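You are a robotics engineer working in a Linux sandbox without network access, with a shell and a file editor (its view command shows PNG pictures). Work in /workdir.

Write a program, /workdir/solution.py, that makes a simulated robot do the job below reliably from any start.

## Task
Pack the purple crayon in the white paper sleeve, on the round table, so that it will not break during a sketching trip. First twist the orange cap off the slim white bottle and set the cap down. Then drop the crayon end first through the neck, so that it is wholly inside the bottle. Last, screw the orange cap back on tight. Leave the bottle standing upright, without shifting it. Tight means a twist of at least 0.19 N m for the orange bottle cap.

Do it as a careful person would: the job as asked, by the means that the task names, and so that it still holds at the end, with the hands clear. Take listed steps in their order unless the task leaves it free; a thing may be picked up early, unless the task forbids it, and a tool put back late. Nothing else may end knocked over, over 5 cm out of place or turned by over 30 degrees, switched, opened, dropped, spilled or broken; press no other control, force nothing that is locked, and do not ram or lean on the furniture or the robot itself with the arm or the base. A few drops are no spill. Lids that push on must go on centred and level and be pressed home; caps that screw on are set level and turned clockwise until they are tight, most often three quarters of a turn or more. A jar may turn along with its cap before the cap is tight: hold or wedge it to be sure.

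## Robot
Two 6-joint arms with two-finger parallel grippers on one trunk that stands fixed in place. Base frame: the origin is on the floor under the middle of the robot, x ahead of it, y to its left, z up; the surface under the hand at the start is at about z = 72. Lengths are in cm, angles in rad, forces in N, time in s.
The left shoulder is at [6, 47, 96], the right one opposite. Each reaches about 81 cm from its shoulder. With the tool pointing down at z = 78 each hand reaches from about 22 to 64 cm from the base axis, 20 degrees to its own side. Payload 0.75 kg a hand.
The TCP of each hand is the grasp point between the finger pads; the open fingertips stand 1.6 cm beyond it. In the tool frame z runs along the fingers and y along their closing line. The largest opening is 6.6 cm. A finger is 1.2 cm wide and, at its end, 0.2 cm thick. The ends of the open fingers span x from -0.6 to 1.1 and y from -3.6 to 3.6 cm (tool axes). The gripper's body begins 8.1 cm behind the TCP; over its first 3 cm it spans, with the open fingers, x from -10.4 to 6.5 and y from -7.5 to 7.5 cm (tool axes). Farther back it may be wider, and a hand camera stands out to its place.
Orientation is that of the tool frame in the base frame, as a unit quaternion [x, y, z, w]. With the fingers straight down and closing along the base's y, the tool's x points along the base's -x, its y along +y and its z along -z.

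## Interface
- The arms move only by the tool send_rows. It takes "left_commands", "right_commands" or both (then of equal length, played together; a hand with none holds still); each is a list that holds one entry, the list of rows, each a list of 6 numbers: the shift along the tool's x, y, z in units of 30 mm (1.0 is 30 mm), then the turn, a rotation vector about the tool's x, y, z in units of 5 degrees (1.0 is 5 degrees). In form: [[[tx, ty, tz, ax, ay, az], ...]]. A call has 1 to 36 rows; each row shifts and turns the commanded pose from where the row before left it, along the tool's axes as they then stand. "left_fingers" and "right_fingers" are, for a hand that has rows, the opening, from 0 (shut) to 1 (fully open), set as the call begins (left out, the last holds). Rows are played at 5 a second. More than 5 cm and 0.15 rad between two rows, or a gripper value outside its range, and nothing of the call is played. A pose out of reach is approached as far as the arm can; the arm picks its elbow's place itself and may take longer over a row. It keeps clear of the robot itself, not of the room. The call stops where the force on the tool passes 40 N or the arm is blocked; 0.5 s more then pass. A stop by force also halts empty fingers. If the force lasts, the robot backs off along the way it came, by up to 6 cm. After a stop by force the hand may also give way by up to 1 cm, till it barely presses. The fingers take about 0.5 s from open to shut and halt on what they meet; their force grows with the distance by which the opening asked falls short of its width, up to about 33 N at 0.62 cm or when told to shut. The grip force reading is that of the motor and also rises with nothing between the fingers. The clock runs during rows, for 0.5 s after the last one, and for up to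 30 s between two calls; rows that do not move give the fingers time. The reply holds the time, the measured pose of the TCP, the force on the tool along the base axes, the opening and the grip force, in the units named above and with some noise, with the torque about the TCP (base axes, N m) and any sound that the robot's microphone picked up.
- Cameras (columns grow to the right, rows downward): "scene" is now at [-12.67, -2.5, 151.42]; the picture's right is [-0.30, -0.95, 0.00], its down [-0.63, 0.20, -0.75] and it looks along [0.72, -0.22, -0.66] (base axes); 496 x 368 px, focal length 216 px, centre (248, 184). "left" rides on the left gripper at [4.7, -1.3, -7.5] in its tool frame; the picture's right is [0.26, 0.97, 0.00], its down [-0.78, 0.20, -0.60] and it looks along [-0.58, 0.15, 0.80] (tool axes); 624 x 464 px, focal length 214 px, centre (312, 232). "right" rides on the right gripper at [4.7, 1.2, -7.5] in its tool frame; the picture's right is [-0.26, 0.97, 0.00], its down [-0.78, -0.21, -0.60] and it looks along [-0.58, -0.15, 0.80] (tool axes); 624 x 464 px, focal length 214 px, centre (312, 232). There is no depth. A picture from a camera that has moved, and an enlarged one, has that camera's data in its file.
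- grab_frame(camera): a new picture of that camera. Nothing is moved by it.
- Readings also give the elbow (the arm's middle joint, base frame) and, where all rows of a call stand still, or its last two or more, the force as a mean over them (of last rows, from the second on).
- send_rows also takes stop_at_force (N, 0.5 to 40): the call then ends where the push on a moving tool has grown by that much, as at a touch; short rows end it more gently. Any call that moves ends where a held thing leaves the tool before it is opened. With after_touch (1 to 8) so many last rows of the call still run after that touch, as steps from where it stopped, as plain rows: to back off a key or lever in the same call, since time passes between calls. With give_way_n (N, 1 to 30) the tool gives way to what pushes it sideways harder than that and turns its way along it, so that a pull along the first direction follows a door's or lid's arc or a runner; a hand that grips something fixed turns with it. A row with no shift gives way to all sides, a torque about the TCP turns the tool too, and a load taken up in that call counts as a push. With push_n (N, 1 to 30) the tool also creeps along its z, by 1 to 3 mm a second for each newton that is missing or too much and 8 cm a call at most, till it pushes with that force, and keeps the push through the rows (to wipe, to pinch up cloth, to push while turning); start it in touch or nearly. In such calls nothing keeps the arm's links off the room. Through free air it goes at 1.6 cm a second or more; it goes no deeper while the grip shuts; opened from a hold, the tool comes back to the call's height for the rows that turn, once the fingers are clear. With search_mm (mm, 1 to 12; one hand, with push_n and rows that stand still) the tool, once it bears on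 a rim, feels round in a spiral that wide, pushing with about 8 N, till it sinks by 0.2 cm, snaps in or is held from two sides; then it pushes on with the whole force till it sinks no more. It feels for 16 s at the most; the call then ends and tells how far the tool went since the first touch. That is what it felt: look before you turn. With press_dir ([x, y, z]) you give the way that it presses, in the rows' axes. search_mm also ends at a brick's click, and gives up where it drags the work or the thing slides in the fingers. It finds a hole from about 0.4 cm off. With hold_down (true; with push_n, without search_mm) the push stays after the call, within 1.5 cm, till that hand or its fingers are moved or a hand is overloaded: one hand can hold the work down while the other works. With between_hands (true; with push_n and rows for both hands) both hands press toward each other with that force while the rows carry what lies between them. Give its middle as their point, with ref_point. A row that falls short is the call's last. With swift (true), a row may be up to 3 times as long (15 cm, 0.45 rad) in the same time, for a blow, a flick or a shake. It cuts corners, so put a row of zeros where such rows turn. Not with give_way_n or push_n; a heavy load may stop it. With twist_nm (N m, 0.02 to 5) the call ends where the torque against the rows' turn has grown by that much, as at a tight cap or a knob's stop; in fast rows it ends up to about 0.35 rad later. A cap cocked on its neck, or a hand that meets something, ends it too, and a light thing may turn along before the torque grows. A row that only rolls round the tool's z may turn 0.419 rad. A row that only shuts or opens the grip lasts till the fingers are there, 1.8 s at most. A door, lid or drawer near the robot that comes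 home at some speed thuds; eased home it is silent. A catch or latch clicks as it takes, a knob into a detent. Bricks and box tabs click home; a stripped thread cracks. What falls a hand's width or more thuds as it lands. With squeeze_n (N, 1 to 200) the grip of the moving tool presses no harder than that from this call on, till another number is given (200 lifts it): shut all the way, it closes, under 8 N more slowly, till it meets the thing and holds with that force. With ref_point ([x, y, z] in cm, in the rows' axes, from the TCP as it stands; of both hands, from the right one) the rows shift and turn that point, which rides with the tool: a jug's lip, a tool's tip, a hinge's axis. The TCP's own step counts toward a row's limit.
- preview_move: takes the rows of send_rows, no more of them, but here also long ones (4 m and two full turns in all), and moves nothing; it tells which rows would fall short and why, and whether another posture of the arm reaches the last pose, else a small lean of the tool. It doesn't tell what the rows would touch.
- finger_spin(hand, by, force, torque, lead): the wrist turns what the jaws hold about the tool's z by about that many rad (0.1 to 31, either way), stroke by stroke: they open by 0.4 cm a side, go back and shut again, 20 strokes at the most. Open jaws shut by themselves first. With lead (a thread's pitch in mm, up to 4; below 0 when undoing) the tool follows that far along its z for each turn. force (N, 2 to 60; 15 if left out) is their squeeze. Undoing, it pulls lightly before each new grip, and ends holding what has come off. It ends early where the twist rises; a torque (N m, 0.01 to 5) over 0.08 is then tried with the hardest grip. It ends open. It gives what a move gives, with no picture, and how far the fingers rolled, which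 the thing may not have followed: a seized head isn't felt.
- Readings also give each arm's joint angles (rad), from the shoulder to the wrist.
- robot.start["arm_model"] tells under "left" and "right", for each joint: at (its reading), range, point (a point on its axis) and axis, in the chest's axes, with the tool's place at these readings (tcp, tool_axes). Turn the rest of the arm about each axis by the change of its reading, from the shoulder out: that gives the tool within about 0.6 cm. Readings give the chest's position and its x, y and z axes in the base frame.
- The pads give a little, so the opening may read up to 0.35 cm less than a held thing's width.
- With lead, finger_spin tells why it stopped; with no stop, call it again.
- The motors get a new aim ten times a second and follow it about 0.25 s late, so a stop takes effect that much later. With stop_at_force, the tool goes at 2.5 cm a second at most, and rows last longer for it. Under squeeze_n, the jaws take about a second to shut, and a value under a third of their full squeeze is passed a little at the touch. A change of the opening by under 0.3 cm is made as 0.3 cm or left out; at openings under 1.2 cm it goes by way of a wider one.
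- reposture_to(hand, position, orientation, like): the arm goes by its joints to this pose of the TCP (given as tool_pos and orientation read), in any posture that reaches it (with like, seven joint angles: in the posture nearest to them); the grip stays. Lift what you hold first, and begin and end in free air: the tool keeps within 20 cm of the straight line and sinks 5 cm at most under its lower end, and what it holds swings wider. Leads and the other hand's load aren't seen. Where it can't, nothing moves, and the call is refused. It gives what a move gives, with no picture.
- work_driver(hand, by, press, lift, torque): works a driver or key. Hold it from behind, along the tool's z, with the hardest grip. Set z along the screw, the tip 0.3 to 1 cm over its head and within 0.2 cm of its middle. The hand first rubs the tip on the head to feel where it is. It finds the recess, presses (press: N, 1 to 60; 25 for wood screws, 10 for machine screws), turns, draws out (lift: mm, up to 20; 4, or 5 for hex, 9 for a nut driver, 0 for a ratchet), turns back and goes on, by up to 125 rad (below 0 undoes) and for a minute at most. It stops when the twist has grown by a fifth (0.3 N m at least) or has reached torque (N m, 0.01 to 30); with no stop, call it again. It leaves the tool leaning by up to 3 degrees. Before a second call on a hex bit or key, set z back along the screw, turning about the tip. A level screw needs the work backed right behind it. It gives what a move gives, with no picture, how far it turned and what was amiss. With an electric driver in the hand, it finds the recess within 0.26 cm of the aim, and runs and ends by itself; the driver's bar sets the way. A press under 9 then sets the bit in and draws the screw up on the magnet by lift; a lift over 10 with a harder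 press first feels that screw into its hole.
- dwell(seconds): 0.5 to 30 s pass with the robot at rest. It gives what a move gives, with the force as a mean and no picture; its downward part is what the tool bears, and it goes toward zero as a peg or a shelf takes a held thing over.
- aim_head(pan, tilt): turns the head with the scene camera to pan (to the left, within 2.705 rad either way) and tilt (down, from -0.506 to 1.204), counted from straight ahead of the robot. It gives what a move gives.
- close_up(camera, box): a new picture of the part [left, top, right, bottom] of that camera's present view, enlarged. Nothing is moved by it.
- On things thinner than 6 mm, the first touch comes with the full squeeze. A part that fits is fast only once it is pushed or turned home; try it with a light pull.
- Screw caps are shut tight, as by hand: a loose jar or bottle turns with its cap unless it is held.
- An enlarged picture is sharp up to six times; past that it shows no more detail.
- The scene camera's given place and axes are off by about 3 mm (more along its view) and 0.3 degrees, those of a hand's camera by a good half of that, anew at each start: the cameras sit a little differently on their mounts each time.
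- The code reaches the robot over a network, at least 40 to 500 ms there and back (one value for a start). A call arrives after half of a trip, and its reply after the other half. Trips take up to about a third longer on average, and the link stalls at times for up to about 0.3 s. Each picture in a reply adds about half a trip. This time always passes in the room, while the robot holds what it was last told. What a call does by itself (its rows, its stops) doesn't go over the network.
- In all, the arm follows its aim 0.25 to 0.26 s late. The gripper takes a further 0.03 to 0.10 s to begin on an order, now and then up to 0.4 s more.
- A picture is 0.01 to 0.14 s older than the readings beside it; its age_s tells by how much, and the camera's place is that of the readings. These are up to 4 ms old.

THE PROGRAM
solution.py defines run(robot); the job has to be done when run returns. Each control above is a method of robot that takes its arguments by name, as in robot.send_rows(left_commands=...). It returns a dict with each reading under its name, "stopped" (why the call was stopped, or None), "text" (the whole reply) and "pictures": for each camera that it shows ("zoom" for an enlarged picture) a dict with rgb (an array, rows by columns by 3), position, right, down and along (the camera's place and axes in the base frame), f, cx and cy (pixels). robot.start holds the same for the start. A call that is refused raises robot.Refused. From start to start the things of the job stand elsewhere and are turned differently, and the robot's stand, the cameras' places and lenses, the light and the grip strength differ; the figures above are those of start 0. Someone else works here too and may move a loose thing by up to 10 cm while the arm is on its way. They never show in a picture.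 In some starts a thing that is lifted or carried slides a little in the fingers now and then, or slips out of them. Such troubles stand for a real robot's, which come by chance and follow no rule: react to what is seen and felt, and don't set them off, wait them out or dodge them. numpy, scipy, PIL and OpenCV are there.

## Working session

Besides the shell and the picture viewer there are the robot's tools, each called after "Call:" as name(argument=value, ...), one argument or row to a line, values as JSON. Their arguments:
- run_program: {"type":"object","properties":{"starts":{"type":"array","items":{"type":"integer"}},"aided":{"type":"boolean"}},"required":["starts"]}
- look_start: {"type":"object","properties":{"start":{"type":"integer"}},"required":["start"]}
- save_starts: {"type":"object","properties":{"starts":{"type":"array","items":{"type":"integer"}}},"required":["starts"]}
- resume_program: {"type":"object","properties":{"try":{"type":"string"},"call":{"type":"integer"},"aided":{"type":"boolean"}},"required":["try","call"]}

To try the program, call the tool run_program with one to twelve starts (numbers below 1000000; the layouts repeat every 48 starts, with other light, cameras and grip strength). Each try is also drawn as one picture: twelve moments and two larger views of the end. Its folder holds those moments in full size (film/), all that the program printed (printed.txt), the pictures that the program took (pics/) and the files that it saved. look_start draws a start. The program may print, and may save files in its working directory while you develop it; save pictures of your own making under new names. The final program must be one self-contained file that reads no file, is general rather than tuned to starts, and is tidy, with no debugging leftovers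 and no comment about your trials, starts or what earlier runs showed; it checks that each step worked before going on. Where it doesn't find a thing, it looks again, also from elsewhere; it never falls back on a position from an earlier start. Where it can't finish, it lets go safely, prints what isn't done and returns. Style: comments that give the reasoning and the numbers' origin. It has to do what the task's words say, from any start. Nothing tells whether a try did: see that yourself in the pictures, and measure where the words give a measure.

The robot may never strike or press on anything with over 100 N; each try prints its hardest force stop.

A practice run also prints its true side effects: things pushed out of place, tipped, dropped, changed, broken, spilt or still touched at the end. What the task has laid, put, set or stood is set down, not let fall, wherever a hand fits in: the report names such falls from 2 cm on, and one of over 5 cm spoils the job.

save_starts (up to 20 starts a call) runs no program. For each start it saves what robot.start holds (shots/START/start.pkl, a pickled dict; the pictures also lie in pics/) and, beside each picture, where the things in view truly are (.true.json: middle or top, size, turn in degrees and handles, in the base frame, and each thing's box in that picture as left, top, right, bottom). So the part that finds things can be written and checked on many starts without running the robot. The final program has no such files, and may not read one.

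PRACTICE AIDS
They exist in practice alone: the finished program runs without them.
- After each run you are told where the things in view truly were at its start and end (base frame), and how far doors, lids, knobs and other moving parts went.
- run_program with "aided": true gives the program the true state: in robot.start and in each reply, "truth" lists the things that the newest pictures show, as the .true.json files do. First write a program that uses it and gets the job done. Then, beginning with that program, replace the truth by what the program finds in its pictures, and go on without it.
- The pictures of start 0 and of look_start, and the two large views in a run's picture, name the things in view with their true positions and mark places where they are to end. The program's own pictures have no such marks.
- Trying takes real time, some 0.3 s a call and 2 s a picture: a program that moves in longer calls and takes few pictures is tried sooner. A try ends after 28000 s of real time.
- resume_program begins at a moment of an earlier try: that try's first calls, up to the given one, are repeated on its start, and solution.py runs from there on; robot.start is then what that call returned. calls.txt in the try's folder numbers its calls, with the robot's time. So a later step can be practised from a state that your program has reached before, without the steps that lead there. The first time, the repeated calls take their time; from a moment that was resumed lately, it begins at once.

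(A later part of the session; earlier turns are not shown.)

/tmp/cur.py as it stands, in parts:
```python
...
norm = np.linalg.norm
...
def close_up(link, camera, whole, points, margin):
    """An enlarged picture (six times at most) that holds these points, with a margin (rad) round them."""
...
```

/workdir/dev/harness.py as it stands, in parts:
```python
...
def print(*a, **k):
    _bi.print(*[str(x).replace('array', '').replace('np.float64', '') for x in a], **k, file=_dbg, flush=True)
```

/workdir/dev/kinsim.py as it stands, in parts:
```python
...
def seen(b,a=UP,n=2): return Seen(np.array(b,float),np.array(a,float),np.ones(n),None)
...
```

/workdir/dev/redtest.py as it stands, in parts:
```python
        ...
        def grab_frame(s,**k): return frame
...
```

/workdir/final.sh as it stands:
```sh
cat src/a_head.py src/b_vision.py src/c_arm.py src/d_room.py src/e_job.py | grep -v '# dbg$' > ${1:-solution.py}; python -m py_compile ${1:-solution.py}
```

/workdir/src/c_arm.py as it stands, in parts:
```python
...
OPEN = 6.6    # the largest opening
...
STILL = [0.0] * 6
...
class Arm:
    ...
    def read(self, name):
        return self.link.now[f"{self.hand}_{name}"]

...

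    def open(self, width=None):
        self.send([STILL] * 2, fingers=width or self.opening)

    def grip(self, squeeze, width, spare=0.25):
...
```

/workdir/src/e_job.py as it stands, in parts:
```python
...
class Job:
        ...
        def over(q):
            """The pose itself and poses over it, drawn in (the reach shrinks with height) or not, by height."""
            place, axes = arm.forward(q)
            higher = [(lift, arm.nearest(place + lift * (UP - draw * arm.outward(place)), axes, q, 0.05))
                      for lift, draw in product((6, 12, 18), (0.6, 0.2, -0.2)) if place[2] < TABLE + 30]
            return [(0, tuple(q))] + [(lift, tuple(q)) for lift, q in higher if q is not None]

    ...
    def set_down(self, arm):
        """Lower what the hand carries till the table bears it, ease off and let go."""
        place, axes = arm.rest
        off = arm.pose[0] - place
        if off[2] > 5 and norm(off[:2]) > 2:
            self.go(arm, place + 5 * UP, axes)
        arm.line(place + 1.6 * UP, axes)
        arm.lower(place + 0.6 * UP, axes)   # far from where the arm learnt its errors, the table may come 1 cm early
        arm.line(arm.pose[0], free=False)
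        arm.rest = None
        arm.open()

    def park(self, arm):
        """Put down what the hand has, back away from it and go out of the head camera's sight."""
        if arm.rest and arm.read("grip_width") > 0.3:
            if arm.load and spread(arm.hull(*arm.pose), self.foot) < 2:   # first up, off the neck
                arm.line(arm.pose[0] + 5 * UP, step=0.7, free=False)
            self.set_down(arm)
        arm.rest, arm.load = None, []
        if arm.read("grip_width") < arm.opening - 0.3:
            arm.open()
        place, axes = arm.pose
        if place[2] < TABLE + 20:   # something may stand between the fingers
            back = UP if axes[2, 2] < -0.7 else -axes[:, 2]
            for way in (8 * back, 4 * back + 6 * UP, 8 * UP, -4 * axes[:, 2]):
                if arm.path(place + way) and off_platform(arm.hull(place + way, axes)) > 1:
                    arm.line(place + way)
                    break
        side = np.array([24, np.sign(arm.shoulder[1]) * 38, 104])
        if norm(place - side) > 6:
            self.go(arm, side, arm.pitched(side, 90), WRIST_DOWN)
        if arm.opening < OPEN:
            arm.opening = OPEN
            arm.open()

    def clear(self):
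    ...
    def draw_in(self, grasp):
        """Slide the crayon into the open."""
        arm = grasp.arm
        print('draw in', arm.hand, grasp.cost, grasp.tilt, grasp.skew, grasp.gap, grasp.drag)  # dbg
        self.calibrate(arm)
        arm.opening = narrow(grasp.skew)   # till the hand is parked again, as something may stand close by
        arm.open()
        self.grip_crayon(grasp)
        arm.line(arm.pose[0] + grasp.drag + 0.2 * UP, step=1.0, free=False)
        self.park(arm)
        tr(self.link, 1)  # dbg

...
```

View /workdir/runs/106_start274/film.png

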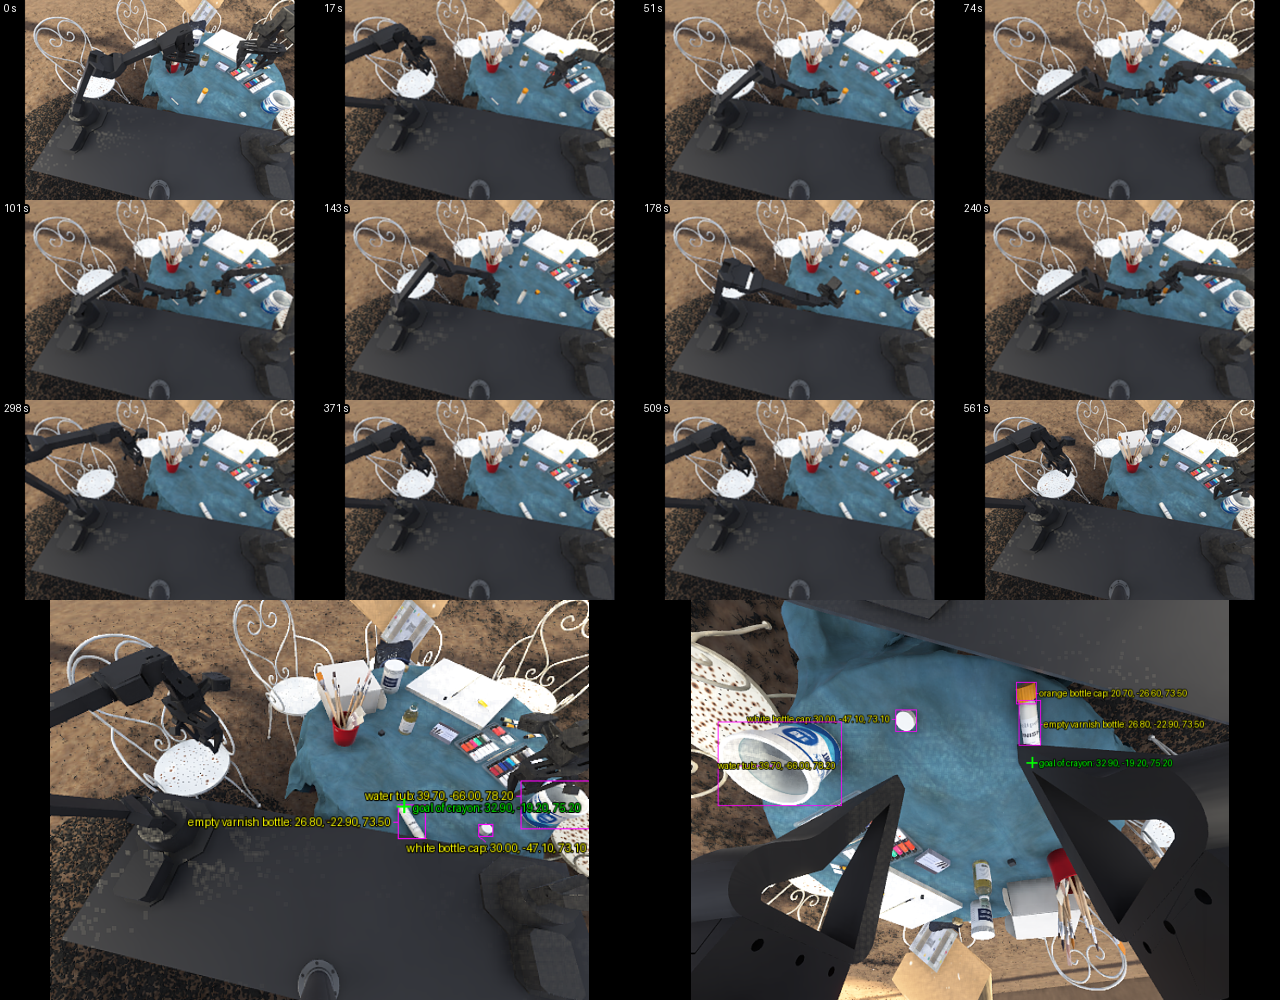

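```bash
cd /workdir && ls runs/106_start274 && sed -n 150,215p runs/106_start274/calls.txt | cut -c1-200
```

```text
calls.txt
film
film.png
pics
printed.txt
solution.py
150 208.6 s send_rows
151 208.7 s close_up
152 210.3 s send_rows
153 212.4 s send_rows
154 214.5 s send_rows
155 216.0 s reposture_to
156 217.1 s reposture_to
157 217.2 s close_up
158 219.5 s send_rows
159 219.7 s close_up
160 221.7 s send_rows
161 223.4 s send_rows
162 225.1 s send_rows
163 226.8 s send_rows
164 228.1 s send_rows
165 229.4 s send_rows
166 231.5 s send_rows
167 233.2 s send_rows
168 234.9 s send_rows
169 236.6 s send_rows
170 238.2 s send_rows
171 239.5 s send_rows
172 241.2 s send_rows
173 242.9 s send_rows
174 244.6 s send_rows
175 246.3 s send_rows
176 248.0 s send_rows
177 249.7 s send_rows
178 251.3 s send_rows
179 253.1 s send_rows
180 254.7 s send_rows
181 256.4 s send_rows
182 258.1 s send_rows
183 259.4 s send_rows
184 260.7 s send_rows
185 262.0 s send_rows
186 263.3 s send_rows
187 265.6 s send_rows
188 267.9 s reposture_to
189 269.2 s send_rows
190 271.2 s send_rows
191 273.5 s reposture_to
192 275.8 s reposture_to
193 275.9 s close_up
194 276.2 s close_up
195 276.5 s close_up
196 276.8 s close_up
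197 277.4 s close_up
198 277.8 s close_up
199 278.1 s close_up
200 278.4 s close_up
201 278.9 s close_up
202 279.2 s close_up
203 279.5 s close_up
204 279.8 s close_up
205 280.5 s close_up
206 280.8 s close_up
207 281.1 s close_up
208 281.8 s close_up
209 282.1 s close_up
210 282.4 s close_up
211 283.9 s reposture_to
212 284.1 s close_up
213 285.6 s reposture_to
214 287.3 s reposture_to
215 287.5 s close_up
```

```bash
cd /workdir && cat > solution.py <<'E'
import numpy as np, cv2
def run(robot):
    s=robot.start
    for h in ('left','right'):
        print(h,[s.get(f'{h}_{k}') for k in ('tool_pos','orientation','contact_force','moment','grip_width','grip_force','joint angles')])
    print(s.get('text','')[-300:])
    r=robot.close_up(camera='scene',box=[270,150,390,240])
    print([(t['name'][:8],t['centre'],t['yaw'],t['tilt']) for t in r['truth'] if t['name'] in('empty varnish bottle','orange bottle cap')])
    robot.grab_frame(camera='left'); robot.grab_frame(camera='right')
E
```

```text
(no output)
```

Call:
resume_program(
  try="runs/106_start274",
  call=185,
  aided=true,
)

```text
start 274: the program ran to its end; ended at 263 s after 3 calls; force stops 0; side effects: varnish bottle is still touched; varnish bottle/cap is still touched; picture: runs/107_start274/film.png
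truly, at the start (base frame, cm): empty varnish bottle middle [34.6, -18.0, 79.5], turned 61.0 degrees; crayon middle [32.3, -0.5, 72.4], turned 51.0 degrees; orange bottle cap middle [34.6, -18.0, 86.6], turned 61.0 degrees; narrow white paintbrush middle [62.2, 4.0, 79.2], turned -157.0 degrees; white bottle cap middle [30.0, -47.1, 73.1], turned -135.0 degrees; wide orange flat paintbrush middle [65.4, 11.1, 83.9], turned -107.0 degrees; black round paintbrush middle [67.0, 1.4, 84.4], turned -153.0 degrees; capped round paintbrush middle [68.4, 2.9, 85.7], turned -147.0 degrees; wide white paintbrush middle [65.2, 4.1, 79.3], turned -138.0 degrees; fine round paintbrush middle [67.3, 2.5, 83.2], turned -130.0 degrees; dark flat paintbrush middle [66.9, 9.7, 83.5], turned -115.0 degrees; brown round paintbrush middle [67.7, 2.9, 82.8], turned -130.0 degrees; small dark flat paintbrush middle [66.5, 8.9, 81.7], turned -114.0 degrees
truly, at the end (base frame, cm): empty varnish bottle middle [34.6, -18.2, 79.6], turned 66.0 degrees; orange bottle cap middle [34.6, -18.2, 86.7], turned 168.0 degrees; white bottle cap middle [30.0, -47.1, 73.1], turned -135.0 degrees; narrow white paintbrush middle [62.2, 4.0, 79.2], turned -157.0 degrees; wide white paintbrush middle [65.2, 4.1, 79.3], turned -138.0 degrees; red brush pot middle [63.2, 5.5, 77.0], turned -135.0 degrees; black round paintbrush middle [67.0, 1.4, 84.4], turned -153.0 degrees; linseed oil bottle middle [72.8, -19.9, 79.1], turned -170.0 degrees; fine round paintbrush middle [67.3, 2.5, 83.2], turned -130.0 degrees; capped round paintbrush middle [68.4, 2.9, 85.7], turned -147.0 degrees; orange round paintbrush middle [68.5, 5.0, 84.0], turned -142.0 degrees; medium flat paintbrush middle [67.2, 7.9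, 82.1], turned -99.0 degrees; small dark flat paintbrush middle [66.5, 8.9, 81.7], turned -114.0 degrees; paint tube middle [65.2, -46.0, 72.7], turned 131.0 degrees; tube cap middle [58.2, -52.6, 73.1], turned 130.0 degrees; dark flat paintbrush middle [66.9, 9.7, 83.5], turned -115.0 degrees
left [[37.2, -17.2, 82.22], [0.427, 0.618, -0.402, 0.524], [-0.6, 0.0, 1.8], [0.0, -0.11, 0.01], 2.6, 32.9, [1.065, 1.089, 0.0, 1.206, -0.333, -0.62, 0.298]]
right [[34.42, -17.79, 87.44], [0.52, 0.854, 0.016, 0.006], [-3.7, -5.7, 0.0], [0.43, -0.21, -0.13], 2.92, 32.4, [0.801, 0.297, 0.0, 1.82, -0.005, 0.991, 1.899]]
4
right_joint angles: [0.801, 0.297, 0.0, 1.82, -0.005, 0.991, 1.899]
right_elbow: [16.11, -36.6, 122.9]
right joints allow a turn about the tool's z of: [1.047, -4.887]
chest position: [-0.02, -0.01, 96.0]
chest axes: [[1.0, 0.0, 0.0], [0.0, 1.0, 0.0], [0.0, 0.0, 1.0]]
head pan, tilt: [0.197, 1.03]
[('empty va', [34.6, -18.2, 79.6], 66.0, 1), ('orange b', [34.6, -18.2, 86.7], 168.0, 1)]
```

Call:
resume_program(
  try="runs/106_start274",
  call=188,
  aided=true,
)

```text
start 274: the program ran to its end; ended at 269 s after 3 calls; force stops 0; side effects: varnish bottle is still touched; picture: runs/108_start274/film.png
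truly, at the start (base frame, cm): empty varnish bottle middle [34.6, -18.0, 79.5], turned 61.0 degrees; crayon middle [32.3, -0.5, 72.4], turned 51.0 degrees; orange bottle cap middle [34.6, -18.0, 86.6], turned 61.0 degrees; narrow white paintbrush middle [62.2, 4.0, 79.2], turned -157.0 degrees; white bottle cap middle [30.0, -47.1, 73.1], turned -135.0 degrees; wide orange flat paintbrush middle [65.4, 11.1, 83.9], turned -107.0 degrees; black round paintbrush middle [67.0, 1.4, 84.4], turned -153.0 degrees; capped round paintbrush middle [68.4, 2.9, 85.7], turned -147.0 degrees; wide white paintbrush middle [65.2, 4.1, 79.3], turned -138.0 degrees; fine round paintbrush middle [67.3, 2.5, 83.2], turned -130.0 degrees; dark flat paintbrush middle [66.9, 9.7, 83.5], turned -115.0 degrees; brown round paintbrush middle [67.7, 2.9, 82.8], turned -130.0 degrees; small dark flat paintbrush middle [66.5, 8.9, 81.7], turned -114.0 degrees
truly, at the end (base frame, cm): empty varnish bottle middle [34.6, -18.2, 79.5], turned 66.0 degrees; orange bottle cap middle [34.5, -18.2, 86.6], turned 168.0 degrees; white bottle cap middle [30.0, -47.1, 73.1], turned -135.0 degrees; narrow white paintbrush middle [62.2, 4.0, 79.2], turned -157.0 degrees; dark putty eraser middle [69.0, -9.9, 72.9]; wide white paintbrush middle [65.2, 4.1, 79.3], turned -138.0 degrees; red brush pot middle [63.2, 5.5, 77.0], turned -135.0 degrees; black round paintbrush middle [67.0, 1.4, 84.4], turned -153.0 degrees; linseed oil bottle middle [72.8, -19.9, 79.1], turned -170.0 degrees; fine round paintbrush middle [67.3, 2.5, 83.2], turned -130.0 degrees; brown round paintbrush middle [67.7, 2.9, 82.8], turned -130.0 degrees; capped round paintbrush middle [68.4, 2.9, 85.7], turned -147.0 degrees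; water tub middle [39.7, -66.0, 78.2], turned -153.0 degrees; orange round paintbrush middle [68.5, 5.0, 84.0], turned -142.0 degrees; medium flat paintbrush middle [67.2, 7.9, 82.1], turned -99.0 degrees; small dark flat paintbrush middle [66.5, 8.9, 81.7], turned -114.0 degrees
left [[37.18, -17.18, 82.12], [0.427, 0.618, -0.401, 0.524], [-1.1, 0.6, 1.3], [-0.19, -0.09, -0.05], 2.6, 33.0, [1.065, 1.089, 0.0, 1.206, -0.333, -0.62, 0.298]]
right [[24.13, -37.43, 103.48], [-0.24, 0.971, 0.007, 0.014], [10.1, 5.7, 3.4], [0.33, -0.33, -0.04], 6.6, 0.1, [0.478, -0.532, 0.0, 2.15, 0.007, 1.494, -0.007]]
 [0.33, -0.33, -0.04]
right_grip_width: 6.6
right_grip_force: 0.1
right_joint angles: [0.478, -0.532, 0.0, 2.15, 0.007, 1.494, -0.007]
right_elbow: [-2.9, -51.61, 124.9]
chest position: [-0.02, -0.01, 96.0]
chest axes: [[1.0, 0.0, 0.0], [0.0, 1.0, 0.0], [0.0, 0.0, 1.0]]
head pan, tilt: [0.197, 1.03]
[('empty va', [34.6, -18.2, 79.5], 66.0, 0), ('orange b', [34.5, -18.2, 86.6], 168.0, 0)]
```

Call:
resume_program(
  try="runs/106_start274",
  call=189,
  aided=true,
)

```text
start 274: the program ran to its end; ended at 270 s after 3 calls; force stops 0; side effects: varnish bottle is still touched; picture: runs/109_start274/film.png
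truly, at the start (base frame, cm): empty varnish bottle middle [34.6, -18.0, 79.5], turned 61.0 degrees; crayon middle [32.3, -0.5, 72.4], turned 51.0 degrees; orange bottle cap middle [34.6, -18.0, 86.6], turned 61.0 degrees; narrow white paintbrush middle [62.2, 4.0, 79.2], turned -157.0 degrees; white bottle cap middle [30.0, -47.1, 73.1], turned -135.0 degrees; wide orange flat paintbrush middle [65.4, 11.1, 83.9], turned -107.0 degrees; black round paintbrush middle [67.0, 1.4, 84.4], turned -153.0 degrees; capped round paintbrush middle [68.4, 2.9, 85.7], turned -147.0 degrees; wide white paintbrush middle [65.2, 4.1, 79.3], turned -138.0 degrees; fine round paintbrush middle [67.3, 2.5, 83.2], turned -130.0 degrees; dark flat paintbrush middle [66.9, 9.7, 83.5], turned -115.0 degrees; brown round paintbrush middle [67.7, 2.9, 82.8], turned -130.0 degrees; small dark flat paintbrush middle [66.5, 8.9, 81.7], turned -114.0 degrees
truly, at the end (base frame, cm): empty varnish bottle middle [33.4, -18.9, 79.6], turned 66.0 degrees; orange bottle cap middle [32.3, -19.6, 86.6], turned 167.0 degrees; white bottle cap middle [30.0, -47.1, 73.1], turned -135.0 degrees; narrow white paintbrush middle [62.2, 4.0, 79.2], turned -157.0 degrees; dark putty eraser middle [69.0, -9.9, 72.9]; wide white paintbrush middle [65.2, 4.1, 79.3], turned -138.0 degrees; red brush pot middle [63.2, 5.5, 77.0], turned -135.0 degrees; black round paintbrush middle [67.0, 1.4, 84.4], turned -153.0 degrees; linseed oil bottle middle [72.8, -19.9, 79.1], turned -170.0 degrees; fine round paintbrush middle [67.3, 2.5, 83.2], turned -130.0 degrees; brown round paintbrush middle [67.7, 2.9, 82.8], turned -130.0 degrees; capped round paintbrush middle [68.4, 2.9, 85.7], turned -147.0 degrees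; water tub middle [39.7, -66.0, 78.2], turned -153.0 degrees; orange round paintbrush middle [68.5, 5.0, 84.0], turned -142.0 degrees; medium flat paintbrush middle [67.2, 7.9, 82.1], turned -99.0 degrees; small dark flat paintbrush middle [66.5, 8.9, 81.7], turned -114.0 degrees
left [[37.18, -17.18, 82.11], [0.427, 0.618, -0.401, 0.524], [-3.1, 4.7, 3.0], [-0.11, -0.04, -0.01], 6.6, 0.0, [1.065, 1.089, 0.0, 1.206, -0.333, -0.62, 0.298]]
right [[24.08, -37.5, 103.49], [-0.239, 0.971, 0.007, 0.013], [9.4, 5.8, 2.7], [0.28, -0.32, -0.06], 6.6, 0.2, [0.476, -0.532, 0.0, 2.15, 0.007, 1.496, -0.009]]
2
right_joint angles: [0.476, -0.532, 0.0, 2.15, 0.007, 1.496, -0.009]
right_elbow: [-2.99, -51.6, 124.9]
left joints allow a turn about the tool's z of: [3.316, -2.618]
chest position: [-0.02, -0.01, 96.0]
chest axes: [[1.0, 0.0, 0.0], [0.0, 1.0, 0.0], [0.0, 0.0, 1.0]]
head pan, tilt: [0.197, 1.03]
[('empty va', [33.4, -18.9, 79.6], 66.0, 11), ('orange b', [32.3, -19.7, 86.6], 167.0, 11)]
```

Call:
resume_program(
  try="runs/106_start274",
  call=190,
  aided=true,
)

```text
start 274: the program ran to its end; ended at 272 s after 3 calls; force stops 0; side effects: varnish bottle tipped; varnish bottle was pushed out of place; picture: runs/110_start274/film.png
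truly, at the start (base frame, cm): empty varnish bottle middle [34.6, -18.0, 79.5], turned 61.0 degrees; crayon middle [32.3, -0.5, 72.4], turned 51.0 degrees; orange bottle cap middle [34.6, -18.0, 86.6], turned 61.0 degrees; narrow white paintbrush middle [62.2, 4.0, 79.2], turned -157.0 degrees; white bottle cap middle [30.0, -47.1, 73.1], turned -135.0 degrees; wide orange flat paintbrush middle [65.4, 11.1, 83.9], turned -107.0 degrees; black round paintbrush middle [67.0, 1.4, 84.4], turned -153.0 degrees; capped round paintbrush middle [68.4, 2.9, 85.7], turned -147.0 degrees; wide white paintbrush middle [65.2, 4.1, 79.3], turned -138.0 degrees; fine round paintbrush middle [67.3, 2.5, 83.2], turned -130.0 degrees; dark flat paintbrush middle [66.9, 9.7, 83.5], turned -115.0 degrees; brown round paintbrush middle [67.7, 2.9, 82.8], turned -130.0 degrees; small dark flat paintbrush middle [66.5, 8.9, 81.7], turned -114.0 degrees
truly, at the end (base frame, cm): empty varnish bottle middle [26.8, -22.9, 73.5], turned 121.0 degrees; orange bottle cap middle [20.7, -26.6, 73.5], turned 121.0 degrees; white bottle cap middle [30.0, -47.1, 73.1], turned -135.0 degrees; narrow white paintbrush middle [62.2, 4.0, 79.2], turned -157.0 degrees; red brush pot middle [63.2, 5.5, 77.0], turned -135.0 degrees; wide white paintbrush middle [65.2, 4.1, 79.3], turned -138.0 degrees; black round paintbrush middle [67.0, 1.4, 84.4], turned -153.0 degrees; fine round paintbrush middle [67.3, 2.5, 83.2], turned -130.0 degrees; brown round paintbrush middle [67.7, 2.9, 82.8], turned -130.0 degrees; dark putty eraser middle [69.0, -9.9, 72.9]; capped round paintbrush middle [68.4, 2.9, 85.7], turned -147.0 degrees; orange round paintbrush middle [68.5, 5.0, 84.0], turned -142.0 degrees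; small dark flat paintbrush middle [66.5, 8.9, 81.7], turned -114.0 degrees; medium flat paintbrush middle [67.2, 7.9, 82.1], turned -99.0 degrees; wide orange flat paintbrush middle [65.4, 11.1, 83.9], turned -107.0 degrees; dark flat paintbrush middle [66.9, 9.7, 83.5], turned -115.0 degrees
left [[35.21, -9.39, 82.71], [0.43, 0.619, -0.394, 0.526], [2.0, -6.1, -5.7], [-0.11, 0.01, 0.08], 6.6, 0.0, [1.023, 0.892, 0.0, 1.648, -0.3, -0.852, 0.204]]
right [[24.07, -37.47, 103.44], [-0.24, 0.971, 0.007, 0.013], [8.9, 4.9, 2.1], [0.29, -0.26, -0.05], 6.6, 0.1, [0.476, -0.532, 0.0, 2.152, 0.007, 1.496, -0.009]]
 angles: [0.476, -0.532, 0.0, 2.152, 0.007, 1.496, -0.009]
right_elbow: [-3.0, -51.61, 124.9]
left joints allow a turn about the tool's z of: [3.142, -2.793]
chest position: [-0.02, -0.01, 96.0]
chest axes: [[1.0, 0.0, 0.0], [0.0, 1.0, 0.0], [0.0, 0.0, 1.0]]
head pan, tilt: [0.197, 1.03]
heard: thud
[('empty va', [26.8, -22.9, 73.5], 121.0, 90), ('orange b', [20.7, -26.6, 73.5], 121.0, 90)]
```

```bash
cd /workdir && cat > dev/release_probe.py <<'E'
import numpy as np, cv2
PLAN=PLANX
def run(robot):
    def show(tag,r):
        t=robot.close_up(camera='scene',box=[270,150,390,240])['truth']
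        print(tag,r.get('time_s'),[r.get('left_'+k) for k in ('tool_pos','grip_width','grip_force')],[(x['name'][:6],x['centre'],x['tilt']) for x in t if x['name'] in('empty varnish bottle','orange bottle cap')])
    show('start',robot.start); robot.grab_frame(camera='left')
    for w,n,k in PLAN:
        r=robot.send_rows(left_commands=[[[0.]*6]*n],left_fingers=w/6.6,**k); show(f'open {w} {k}',r); show('   ',r)
E
sed 's/PLANX/[(3.5,2,{}),(6.6,2,{})]/' dev/release_probe.py > solution.py; cat runs/107_start274/printed.txt >/dev/null
```

```text
(no output)
```

Call:
resume_program(
  try="runs/106_start274",
  call=188,
  aided=true,
)

```text
start 274: the program ran to its end; ended at 272 s after 8 calls; force stops 0; side effects: none; picture: runs/111_start274/film.png
truly, at the start (base frame, cm): empty varnish bottle middle [34.6, -18.0, 79.5], turned 61.0 degrees; crayon middle [32.3, -0.5, 72.4], turned 51.0 degrees; orange bottle cap middle [34.6, -18.0, 86.6], turned 61.0 degrees; narrow white paintbrush middle [62.2, 4.0, 79.2], turned -157.0 degrees; white bottle cap middle [30.0, -47.1, 73.1], turned -135.0 degrees; wide orange flat paintbrush middle [65.4, 11.1, 83.9], turned -107.0 degrees; black round paintbrush middle [67.0, 1.4, 84.4], turned -153.0 degrees; capped round paintbrush middle [68.4, 2.9, 85.7], turned -147.0 degrees; wide white paintbrush middle [65.2, 4.1, 79.3], turned -138.0 degrees; fine round paintbrush middle [67.3, 2.5, 83.2], turned -130.0 degrees; dark flat paintbrush middle [66.9, 9.7, 83.5], turned -115.0 degrees; brown round paintbrush middle [67.7, 2.9, 82.8], turned -130.0 degrees; small dark flat paintbrush middle [66.5, 8.9, 81.7], turned -114.0 degrees
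truly, at the end (base frame, cm): empty varnish bottle middle [34.6, -18.2, 79.5], turned 62.0 degrees; orange bottle cap middle [34.6, -18.2, 86.6], turned 165.0 degrees; white bottle cap middle [30.0, -47.1, 73.1], turned -135.0 degrees; narrow white paintbrush middle [62.2, 4.0, 79.2], turned -157.0 degrees; dark putty eraser middle [69.0, -9.9, 72.9]; wide white paintbrush middle [65.2, 4.1, 79.3], turned -138.0 degrees; red brush pot middle [63.2, 5.5, 77.0], turned -135.0 degrees; black round paintbrush middle [67.0, 1.4, 84.4], turned -153.0 degrees; linseed oil bottle middle [72.8, -19.9, 79.1], turned -170.0 degrees; fine round paintbrush middle [67.3, 2.5, 83.2], turned -130.0 degrees; brown round paintbrush middle [67.7, 2.9, 82.8], turned -130.0 degrees; capped round paintbrush middle [68.4, 2.9, 85.7], turned -147.0 degrees; water tub middle [39.7, -66.0, 78.2], turned -153.0 degrees; orange round paintbrush middle [68.5, 5.0, 84.0], turned -142.0 degrees; medium flat paintbrush middle [67.2, 7.9, 82.1], turned -99.0 degrees; small dark flat paintbrush middle [66.5, 8.9, 81.7], turned -114.0 degrees
start 267.9 [[37.18, -17.18, 82.12], 2.6, 33.0] [('empty ', [34.6, -18.2, 79.5], 0), ('orange', [34.5, -18.2, 86.6], 0)]
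open 3.5 {} 269.5 [[37.18, -17.17, 82.1], 3.5, 0.2] [('empty ', [34.6, -18.2, 79.5], 0), ('orange', [34.6, -18.2, 86.6], 0)]
    269.5 [[37.18, -17.17, 82.1], 3.5, 0.2] [('empty ', [34.6, -18.2, 79.5], 0), ('orange', [34.6, -18.2, 86.6], 0)]
open 6.6 {} 271.3 [[37.18, -17.17, 82.1], 6.6, 0.1] [('empty ', [34.6, -18.2, 79.5], 0), ('orange', [34.6, -18.2, 86.6], 0)]
    271.3 [[37.18, -17.17, 82.1], 6.6, 0.1] [('empty ', [34.6, -18.2, 79.5], 0), ('orange', [34.6, -18.2, 86.6], 0)]
```

```bash
cd /workdir && sed 's/PLANX/[(6.6,1,{}),(6.6,3,{})]/' dev/release_probe.py > solution.py; ls runs/111_start274/pics runs/109_start274/pics; python - <<'E'
import cv2,glob,numpy as np
a=[cv2.imread(glob.glob(f'/workdir/runs/{r}_start274/pics/*left.png')[-1]) for r in ('108','109')]
cv2.imwrite('/workdir/m.png',np.hstack([np.uint8(255*(x/255.)**0.6) for x in a]))
E
```

```text
runs/109_start274/pics:
225_zoom.json
225_zoom.png
226_left.json
226_left.png
227_right.json
227_right.png

runs/111_start274/pics:
224_zoom.json
224_zoom.png
225_left.json
225_left.png
227_zoom.json
227_zoom.png
228_zoom.json
228_zoom.png
230_zoom.json
230_zoom.png
231_zoom.json
231_zoom.png
```

Call:
resume_program(
  try="runs/106_start274",
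  call=188,
  aided=true,
)

```text
start 274: the program ran to its end; ended at 272 s after 8 calls; force stops 0; side effects: none; picture: runs/112_start274/film.png
truly, at the start (base frame, cm): empty varnish bottle middle [34.6, -18.0, 79.5], turned 61.0 degrees; crayon middle [32.3, -0.5, 72.4], turned 51.0 degrees; orange bottle cap middle [34.6, -18.0, 86.6], turned 61.0 degrees; narrow white paintbrush middle [62.2, 4.0, 79.2], turned -157.0 degrees; white bottle cap middle [30.0, -47.1, 73.1], turned -135.0 degrees; wide orange flat paintbrush middle [65.4, 11.1, 83.9], turned -107.0 degrees; black round paintbrush middle [67.0, 1.4, 84.4], turned -153.0 degrees; capped round paintbrush middle [68.4, 2.9, 85.7], turned -147.0 degrees; wide white paintbrush middle [65.2, 4.1, 79.3], turned -138.0 degrees; fine round paintbrush middle [67.3, 2.5, 83.2], turned -130.0 degrees; dark flat paintbrush middle [66.9, 9.7, 83.5], turned -115.0 degrees; brown round paintbrush middle [67.7, 2.9, 82.8], turned -130.0 degrees; small dark flat paintbrush middle [66.5, 8.9, 81.7], turned -114.0 degrees
truly, at the end (base frame, cm): empty varnish bottle middle [34.6, -18.2, 79.5], turned 62.0 degrees; orange bottle cap middle [34.6, -18.2, 86.6], turned 164.0 degrees; white bottle cap middle [30.0, -47.1, 73.1], turned -135.0 degrees; narrow white paintbrush middle [62.2, 4.0, 79.2], turned -157.0 degrees; dark putty eraser middle [69.0, -9.9, 72.9]; wide white paintbrush middle [65.2, 4.1, 79.3], turned -138.0 degrees; red brush pot middle [63.2, 5.5, 77.0], turned -135.0 degrees; black round paintbrush middle [67.0, 1.4, 84.4], turned -153.0 degrees; linseed oil bottle middle [72.8, -19.9, 79.1], turned -170.0 degrees; fine round paintbrush middle [67.3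, 2.5, 83.2], turned -130.0 degrees; brown round paintbrush middle [67.7, 2.9, 82.8], turned -130.0 degrees; capped round paintbrush middle [68.4, 2.9, 85.7], turned -147.0 degrees; water tub middle [39.7, -66.0, 78.2], turned -153.0 degrees; orange round paintbrush middle [68.5, 5.0, 84.0], turned -142.0 degrees; medium flat paintbrush middle [67.2, 7.9, 82.1], turned -99.0 degrees; small dark flat paintbrush middle [66.5, 8.9, 81.7], turned -114.0 degrees
start 267.9 [[37.18, -17.18, 82.12], 2.6, 33.0] [('empty ', [34.6, -18.2, 79.5], 0), ('orange', [34.5, -18.2, 86.6], 0)]
open 6.6 {} 269.5 [[37.18, -17.17, 82.1], 6.6, 0.2] [('empty ', [34.6, -18.2, 79.5], 0), ('orange', [34.6, -18.1, 86.6], 0)]
    269.5 [[37.18, -17.17, 82.1], 6.6, 0.2] [('empty ', [34.5, -18.2, 79.5], 0), ('orange', [34.5, -18.3, 86.6], 0)]
open 6.6 {} 271.3 [[37.18, -17.17, 82.1], 6.6, 0.1] [('empty ', [34.6, -18.2, 79.5], 0), ('orange', [34.6, -18.2, 86.6], 0)]
    271.3 [[37.18, -17.17, 82.1], 6.6, 0.1] [('empty ', [34.6, -18.2, 79.5], 0), ('orange', [34.6, -18.2, 86.6], 0)]
```

View /workdir/m.png

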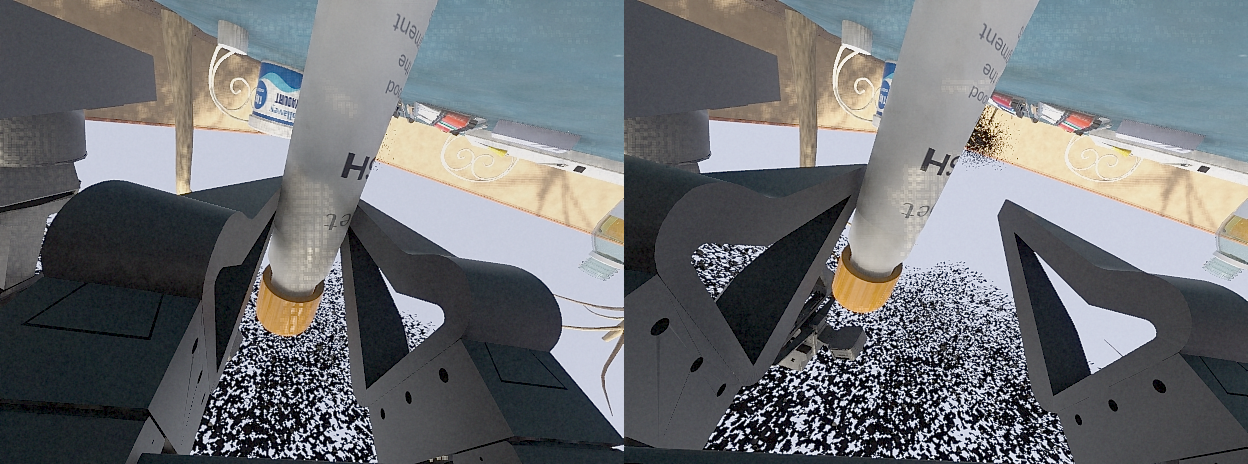

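```bash
cd /workdir && sed -i "s/    show('start',robot.start); robot.grab_frame(camera='left')//" dev/release_probe.py && sed 's/PLANX/[(6.6,2,{}),(6.6,3,{})]/' dev/release_probe.py > solution.py
```

```text
(no output)
```

Call:
resume_program(
  try="runs/106_start274",
  call=188,
  aided=true,
)

```text
start 274: the program ran to its end; ended at 272 s after 6 calls; force stops 0; side effects: varnish bottle is still touched; picture: runs/113_start274/film.png
truly, at the start (base frame, cm): empty varnish bottle middle [34.6, -18.0, 79.5], turned 61.0 degrees; crayon middle [32.3, -0.5, 72.4], turned 51.0 degrees; orange bottle cap middle [34.6, -18.0, 86.6], turned 61.0 degrees; narrow white paintbrush middle [62.2, 4.0, 79.2], turned -157.0 degrees; white bottle cap middle [30.0, -47.1, 73.1], turned -135.0 degrees; wide orange flat paintbrush middle [65.4, 11.1, 83.9], turned -107.0 degrees; black round paintbrush middle [67.0, 1.4, 84.4], turned -153.0 degrees; capped round paintbrush middle [68.4, 2.9, 85.7], turned -147.0 degrees; wide white paintbrush middle [65.2, 4.1, 79.3], turned -138.0 degrees; fine round paintbrush middle [67.3, 2.5, 83.2], turned -130.0 degrees; dark flat paintbrush middle [66.9, 9.7, 83.5], turned -115.0 degrees; brown round paintbrush middle [67.7, 2.9, 82.8], turned -130.0 degrees; small dark flat paintbrush middle [66.5, 8.9, 81.7], turned -114.0 degrees
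truly, at the end (base frame, cm): empty varnish bottle middle [33.4, -18.9, 79.6], turned 66.0 degrees; orange bottle cap middle [32.3, -19.6, 86.6], turned 167.0 degrees; white bottle cap middle [30.0, -47.1, 73.1], turned -135.0 degrees; narrow white paintbrush middle [62.2, 4.0, 79.2], turned -157.0 degrees; dark putty eraser middle [69.0, -9.9, 72.9]; wide white paintbrush middle [65.2, 4.1, 79.3], turned -138.0 degrees; red brush pot middle [63.2, 5.5, 77.0], turned -135.0 degrees; black round paintbrush middle [67.0, 1.4, 84.4], turned -153.0 degrees; linseed oil bottle middle [72.8, -19.9, 79.1], turned -170.0 degrees; fine round paintbrush middle [67.3, 2.5, 83.2], turned -130.0 degrees; brown round paintbrush middle [67.7, 2.9, 82.8], turned -130.0 degrees; capped round paintbrush middle [68.4, 2.9, 85.7], turned -147.0 degrees; water tub middle [39.7, -66.0, 78.2], turned -153.0 degrees; orange round paintbrush middle [68.5, 5.0, 84.0], turned -142.0 degrees; medium flat paintbrush middle [67.2, 7.9, 82.1], turned -99.0 degrees; small dark flat paintbrush middle [66.5, 8.9, 81.7], turned -114.0 degrees
open 6.6 {} 269.1 [[37.18, -17.18, 82.11], 6.6, 0.1] [('empty ', [33.4, -18.9, 79.6], 11), ('orange', [32.3, -19.7, 86.6], 11)]
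    269.1 [[37.18, -17.18, 82.11], 6.6, 0.1] [('empty ', [33.4, -18.9, 79.6], 11), ('orange', [32.3, -19.6, 86.6], 11)]
open 6.6 {} 271.0 [[37.18, -17.18, 82.11], 6.6, 0.1] [('empty ', [33.4, -18.9, 79.6], 11), ('orange', [32.3, -19.6, 86.6], 11)]
    271.0 [[37.18, -17.18, 82.11], 6.6, 0.1] [('empty ', [33.4, -18.9, 79.6], 11), ('orange', [32.3, -19.6, 86.6], 11)]
```

```bash
cd /workdir && sed 's/PLANX/[(3.5,2,{}),(6.6,2,{})]/' dev/release_probe.py > solution.py
```

```text
(no output)
```

Call:
resume_program(
  try="runs/106_start274",
  call=188,
  aided=true,
)

```text
start 274: the program ran to its end; ended at 272 s after 6 calls; force stops 0; side effects: none; picture: runs/114_start274/film.png
truly, at the start (base frame, cm): empty varnish bottle middle [34.6, -18.0, 79.5], turned 61.0 degrees; crayon middle [32.3, -0.5, 72.4], turned 51.0 degrees; orange bottle cap middle [34.6, -18.0, 86.6], turned 61.0 degrees; narrow white paintbrush middle [62.2, 4.0, 79.2], turned -157.0 degrees; white bottle cap middle [30.0, -47.1, 73.1], turned -135.0 degrees; wide orange flat paintbrush middle [65.4, 11.1, 83.9], turned -107.0 degrees; black round paintbrush middle [67.0, 1.4, 84.4], turned -153.0 degrees; capped round paintbrush middle [68.4, 2.9, 85.7], turned -147.0 degrees; wide white paintbrush middle [65.2, 4.1, 79.3], turned -138.0 degrees; fine round paintbrush middle [67.3, 2.5, 83.2], turned -130.0 degrees; dark flat paintbrush middle [66.9, 9.7, 83.5], turned -115.0 degrees; brown round paintbrush middle [67.7, 2.9, 82.8], turned -130.0 degrees; small dark flat paintbrush middle [66.5, 8.9, 81.7], turned -114.0 degrees
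truly, at the end (base frame, cm): empty varnish bottle middle [34.6, -18.2, 79.5], turned 65.0 degrees; orange bottle cap middle [34.6, -18.2, 86.6], turned 168.0 degrees; white bottle cap middle [30.0, -47.1, 73.1], turned -135.0 degrees; narrow white paintbrush middle [62.2, 4.0, 79.2], turned -157.0 degrees; dark putty eraser middle [69.0, -9.9, 72.9]; wide white paintbrush middle [65.2, 4.1, 79.3], turned -138.0 degrees; red brush pot middle [63.2, 5.5, 77.0], turned -135.0 degrees; black round paintbrush middle [67.0, 1.4, 84.4], turned -153.0 degrees; linseed oil bottle middle [72.8, -19.9, 79.1], turned -170.0 degrees; fine round paintbrush middle [67.3, 2.5, 83.2], turned -130.0 degrees; brown round paintbrush middle [67.7, 2.9, 82.8], turned -130.0 degrees; capped round paintbrush middle [68.4, 2.9, 85.7], turned -147.0 degrees; water tub middle [39.7, -66.0, 78.2], turned -153.0 degrees; orange round paintbrush middle [68.5, 5.0, 84.0], turned -142.0 degrees; medium flat paintbrush middle [67.2, 7.9, 82.1], turned -99.0 degrees; small dark flat paintbrush middle [66.5, 8.9, 81.7], turned -114.0 degrees
open 3.5 {} 269.1 [[37.18, -17.18, 82.11], 3.5, 0.1] [('empty ', [34.6, -18.2, 79.5], 0), ('orange', [34.6, -18.2, 86.6], 0)]
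    269.1 [[37.18, -17.18, 82.11], 3.5, 0.1] [('empty ', [34.6, -18.2, 79.5], 0), ('orange', [34.6, -18.2, 86.6], 0)]
open 6.6 {} 271.0 [[37.18, -17.17, 82.09], 6.6, 0.1] [('empty ', [34.6, -18.2, 79.5], 0), ('orange', [34.6, -18.2, 86.6], 0)]
    271.0 [[37.18, -17.17, 82.09], 6.6, 0.1] [('empty ', [34.6, -18.2, 79.5], 0), ('orange', [34.6, -18.2, 86.6], 0)]
```

```bash
cd /workdir && cat > solution.py <<'E'
import numpy as np
def run(robot):
    rng=np.random.default_rng(0); Z=[0.]*6
    def send(rows,**k): return robot.send_rows(left_commands=[rows],**k)
    def off(r):
        T={x['name']:x for x in r['truth']}
        b,c=T['empty varnish bottle'],T['orange bottle cap']
        return np.array(c['centre'][:2]),b['tilt']
    robot.close_up(camera='scene',box=[270,150,390,240])
    send([Z]*2,left_fingers=3.5/6.6); send([Z]*2,left_fingers=1.)
    res={}
    for i in range(120):
        name,plan=[('one',(6.6,)),('two',(3.5,6.6)),('three',(2.95,3.5,6.6))][i%3]
        send([Z]*6,left_fingers=0.,squeeze_n=30)
        d=np.array([rng.uniform(0,0.15),rng.uniform(-.1,.1),rng.uniform(-.1,.1),0,0,0])
        send([d.tolist()]); seen=[]
        for w in plan: seen.append(off(send([Z],left_fingers=w/6.6)))
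        seen.append(off(send([Z]))); 
        r=send([(-d).tolist()]+[Z]*3); end=off(r)
        res.setdefault(name,[]).append((round(max(np.linalg.norm(s[0]-end[0]) for s in seen[len(plan)-1:]),1),max(s[1] for s in seen+[end])))
        if end[1]>3: print('tipped',name,i,end); send([Z]*6,left_fingers=0.,squeeze_n=5); send([Z]*2,left_fingers=3.5/6.6); send([Z]*2,left_fingers=1.)
        if end[1]>30: break
    for k,v in res.items(): print(k,' '.join(f'{a:.1f}/{b}' for a,b in v))
E
```

```text
(no output)
```

Call:
resume_program(
  try="runs/106_start274",
  call=188,
  aided=true,
)

```text
start 274: the program ran to its end; ended at 499 s after 173 calls; force stops 0; side effects: varnish bottle tipped; varnish bottle was pushed out of place; picture: runs/115_start274/film.png
truly, at the start (base frame, cm): empty varnish bottle middle [34.6, -18.0, 79.5], turned 61.0 degrees; crayon middle [32.3, -0.5, 72.4], turned 51.0 degrees; orange bottle cap middle [34.6, -18.0, 86.6], turned 61.0 degrees; narrow white paintbrush middle [62.2, 4.0, 79.2], turned -157.0 degrees; white bottle cap middle [30.0, -47.1, 73.1], turned -135.0 degrees; wide orange flat paintbrush middle [65.4, 11.1, 83.9], turned -107.0 degrees; black round paintbrush middle [67.0, 1.4, 84.4], turned -153.0 degrees; capped round paintbrush middle [68.4, 2.9, 85.7], turned -147.0 degrees; wide white paintbrush middle [65.2, 4.1, 79.3], turned -138.0 degrees; fine round paintbrush middle [67.3, 2.5, 83.2], turned -130.0 degrees; dark flat paintbrush middle [66.9, 9.7, 83.5], turned -115.0 degrees; brown round paintbrush middle [67.7, 2.9, 82.8], turned -130.0 degrees; small dark flat paintbrush middle [66.5, 8.9, 81.7], turned -114.0 degrees
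truly, at the end (base frame, cm): empty varnish bottle middle [39.1, -29.1, 73.5], turned 26.0 degrees; orange bottle cap middle [42.2, -35.5, 73.5], turned -154.0 degrees; white bottle cap middle [30.0, -47.1, 73.1], turned -135.0 degrees; narrow white paintbrush middle [62.2, 4.0, 79.2], turned -157.0 degrees; dark putty eraser middle [69.0, -9.9, 72.9]; wide white paintbrush middle [65.2, 4.1, 79.3], turned -138.0 degrees; red brush pot middle [63.2, 5.5, 77.0], turned -135.0 degrees; black round paintbrush middle [67.0, 1.4, 84.4], turned -153.0 degrees; linseed oil bottle middle [72.8, -19.9, 79.1], turned -170.0 degrees; fine round paintbrush middle [67.3, 2.5, 83.2], turned -130.0 degrees; brown round paintbrush middle [67.7, 2.9, 82.8], turned -130.0 degrees; capped round paintbrush middle [68.4, 2.9, 85.7], turned -147.0 degrees; water tub middle [39.7, -66.0, 78.2], turned -153.0 degrees; orange round paintbrush middle [68.5, 5.0, 84.0], turned -142.0 degrees; medium flat paintbrush middle [67.2, 7.9, 82.1], turned -99.0 degrees; small dark flat paintbrush middle [66.5, 8.9, 81.7], turned -114.0 degrees
tipped one 27 (array([ 42.2, -35.5]), 90)
one 0.0/0 0.0/0 0.0/0 0.0/0 0.0/0 0.0/0 0.0/0 0.1/0 0.0/0 0.0/90
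two 0.0/0 0.0/0 0.0/0 0.0/0 0.0/0 0.0/0 0.0/0 0.0/0 0.0/0
three 0.0/0 0.0/1 0.0/0 0.0/1 0.0/0 0.0/1 0.0/2 0.0/0 0.0/2
```

```bash
cd /workdir && grep -n "\.open(" src/*.py && python - <<'E'
p='src/c_arm.py'; s=open(p).read()
s=s.replace('''    def open(self, width=None):
        self.send([STILL] * 2, fingers=width or self.opening)
''','''    def open(self, width):
        self.send([STILL] * 2, fingers=width)

    def let_go(self):
        """Open by way of a light hold and a loose cage: pads that spring back at once may flick a light thing over."""
        for width in self.read("grip_width") + np.array([0.35, 0.9]):
            if width < self.opening - 0.3:
                self.open(width)
        self.open(self.opening)
''')
open(p,'w').write(s)
p='src/e_job.py'; s=open(p).read()
s=s.replace('''        arm.rest = None
        arm.open()
''','''        arm.rest = None
        arm.let_go()
''')
s=s.replace('''arm.opening - 0.3:
            arm.open()
''','''arm.opening - 0.3:
            arm.let_go()
''')
s=s.replace('''            arm.opening = OPEN
            arm.open()
''','''            arm.opening = OPEN
            arm.open(OPEN)
''')
s=s.replace('''close by
        arm.open()
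''','''close by
        arm.open(arm.opening)
''')
open(p,'w').write(s)
E
grep -n "\.open()" src/*.py; sed 's/PLANX/[(2.95,2,{}),(3.5,2,{}),(6.6,2,{})]/' dev/release_probe.py > solution.py
```

```text
src/e_job.py:127:        arm.open()
src/e_job.py:137:            arm.open()
src/e_job.py:150:            arm.open()
src/e_job.py:415:        arm.open(4.5)
src/e_job.py:676:                arm.open(narrow(grasp.skew))   # so both fingertips reach the table though the hand leans
src/e_job.py:680:            arm.open(narrow(grasp.skew) - 1)
src/e_job.py:692:        arm.open()
src/e_job.py:818:        arm.open(3)
```

Call:
resume_program(
  try="runs/106_start274",
  call=188,
  aided=true,
)

```text
start 274: the program ran to its end; ended at 273 s after 9 calls; force stops 0; side effects: none; picture: runs/116_start274/film.png
truly, at the start (base frame, cm): empty varnish bottle middle [34.6, -18.0, 79.5], turned 61.0 degrees; crayon middle [32.3, -0.5, 72.4], turned 51.0 degrees; orange bottle cap middle [34.6, -18.0, 86.6], turned 61.0 degrees; narrow white paintbrush middle [62.2, 4.0, 79.2], turned -157.0 degrees; white bottle cap middle [30.0, -47.1, 73.1], turned -135.0 degrees; wide orange flat paintbrush middle [65.4, 11.1, 83.9], turned -107.0 degrees; black round paintbrush middle [67.0, 1.4, 84.4], turned -153.0 degrees; capped round paintbrush middle [68.4, 2.9, 85.7], turned -147.0 degrees; wide white paintbrush middle [65.2, 4.1, 79.3], turned -138.0 degrees; fine round paintbrush middle [67.3, 2.5, 83.2], turned -130.0 degrees; dark flat paintbrush middle [66.9, 9.7, 83.5], turned -115.0 degrees; brown round paintbrush middle [67.7, 2.9, 82.8], turned -130.0 degrees; small dark flat paintbrush middle [66.5, 8.9, 81.7], turned -114.0 degrees
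truly, at the end (base frame, cm): empty varnish bottle middle [34.6, -18.2, 79.5], turned 65.0 degrees; orange bottle cap middle [34.6, -18.2, 86.6], turned 168.0 degrees; white bottle cap middle [30.0, -47.1, 73.1], turned -135.0 degrees; narrow white paintbrush middle [62.2, 4.0, 79.2], turned -157.0 degrees; dark putty eraser middle [69.0, -9.9, 72.9]; wide white paintbrush middle [65.2, 4.1, 79.3], turned -138.0 degrees; red brush pot middle [63.2, 5.5, 77.0], turned -135.0 degrees; black round paintbrush middle [67.0, 1.4, 84.4], turned -153.0 degrees; linseed oil bottle middle [72.8, -19.9, 79.1], turned -170.0 degrees; fine round paintbrush middle [67.3, 2.5, 83.2], turned -130.0 degrees; brown round paintbrush middle [67.7, 2.9, 82.8], turned -130.0 degrees; capped round paintbrush middle [68.4, 2.9, 85.7], turned -147.0 degrees; water tub middle [39.7, -66.0, 78.2], turned -153.0 degrees; orange round paintbrush middle [68.5, 5.0, 84.0], turned -142.0 degrees; medium flat paintbrush middle [67.2, 7.9, 82.1], turned -99.0 degrees; small dark flat paintbrush middle [66.5, 8.9, 81.7], turned -114.0 degrees
open 2.95 {} 268.9 [[37.18, -17.18, 82.11], 2.99, 0.1] [('empty ', [34.6, -18.2, 79.5], 0), ('orange', [34.6, -18.2, 86.6], 0)]
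    268.9 [[37.18, -17.18, 82.11], 2.99, 0.1] [('empty ', [34.6, -18.2, 79.5], 0), ('orange', [34.6, -18.2, 86.6], 0)]
open 3.5 {} 270.8 [[37.18, -17.17, 82.09], 3.5, 0.1] [('empty ', [34.6, -18.2, 79.5], 0), ('orange', [34.6, -18.2, 86.6], 0)]
    270.8 [[37.18, -17.17, 82.09], 3.5, 0.1] [('empty ', [34.6, -18.2, 79.5], 0), ('orange', [34.6, -18.2, 86.6], 0)]
open 6.6 {} 272.6 [[37.18, -17.16, 82.07], 6.6, 0.2] [('empty ', [34.6, -18.2, 79.5], 0), ('orange', [34.6, -18.2, 86.6], 0)]
    272.6 [[37.18, -17.16, 82.07], 6.6, 0.2] [('empty ', [34.6, -18.2, 79.5], 0), ('orange', [34.6, -18.2, 86.6], 0)]
```

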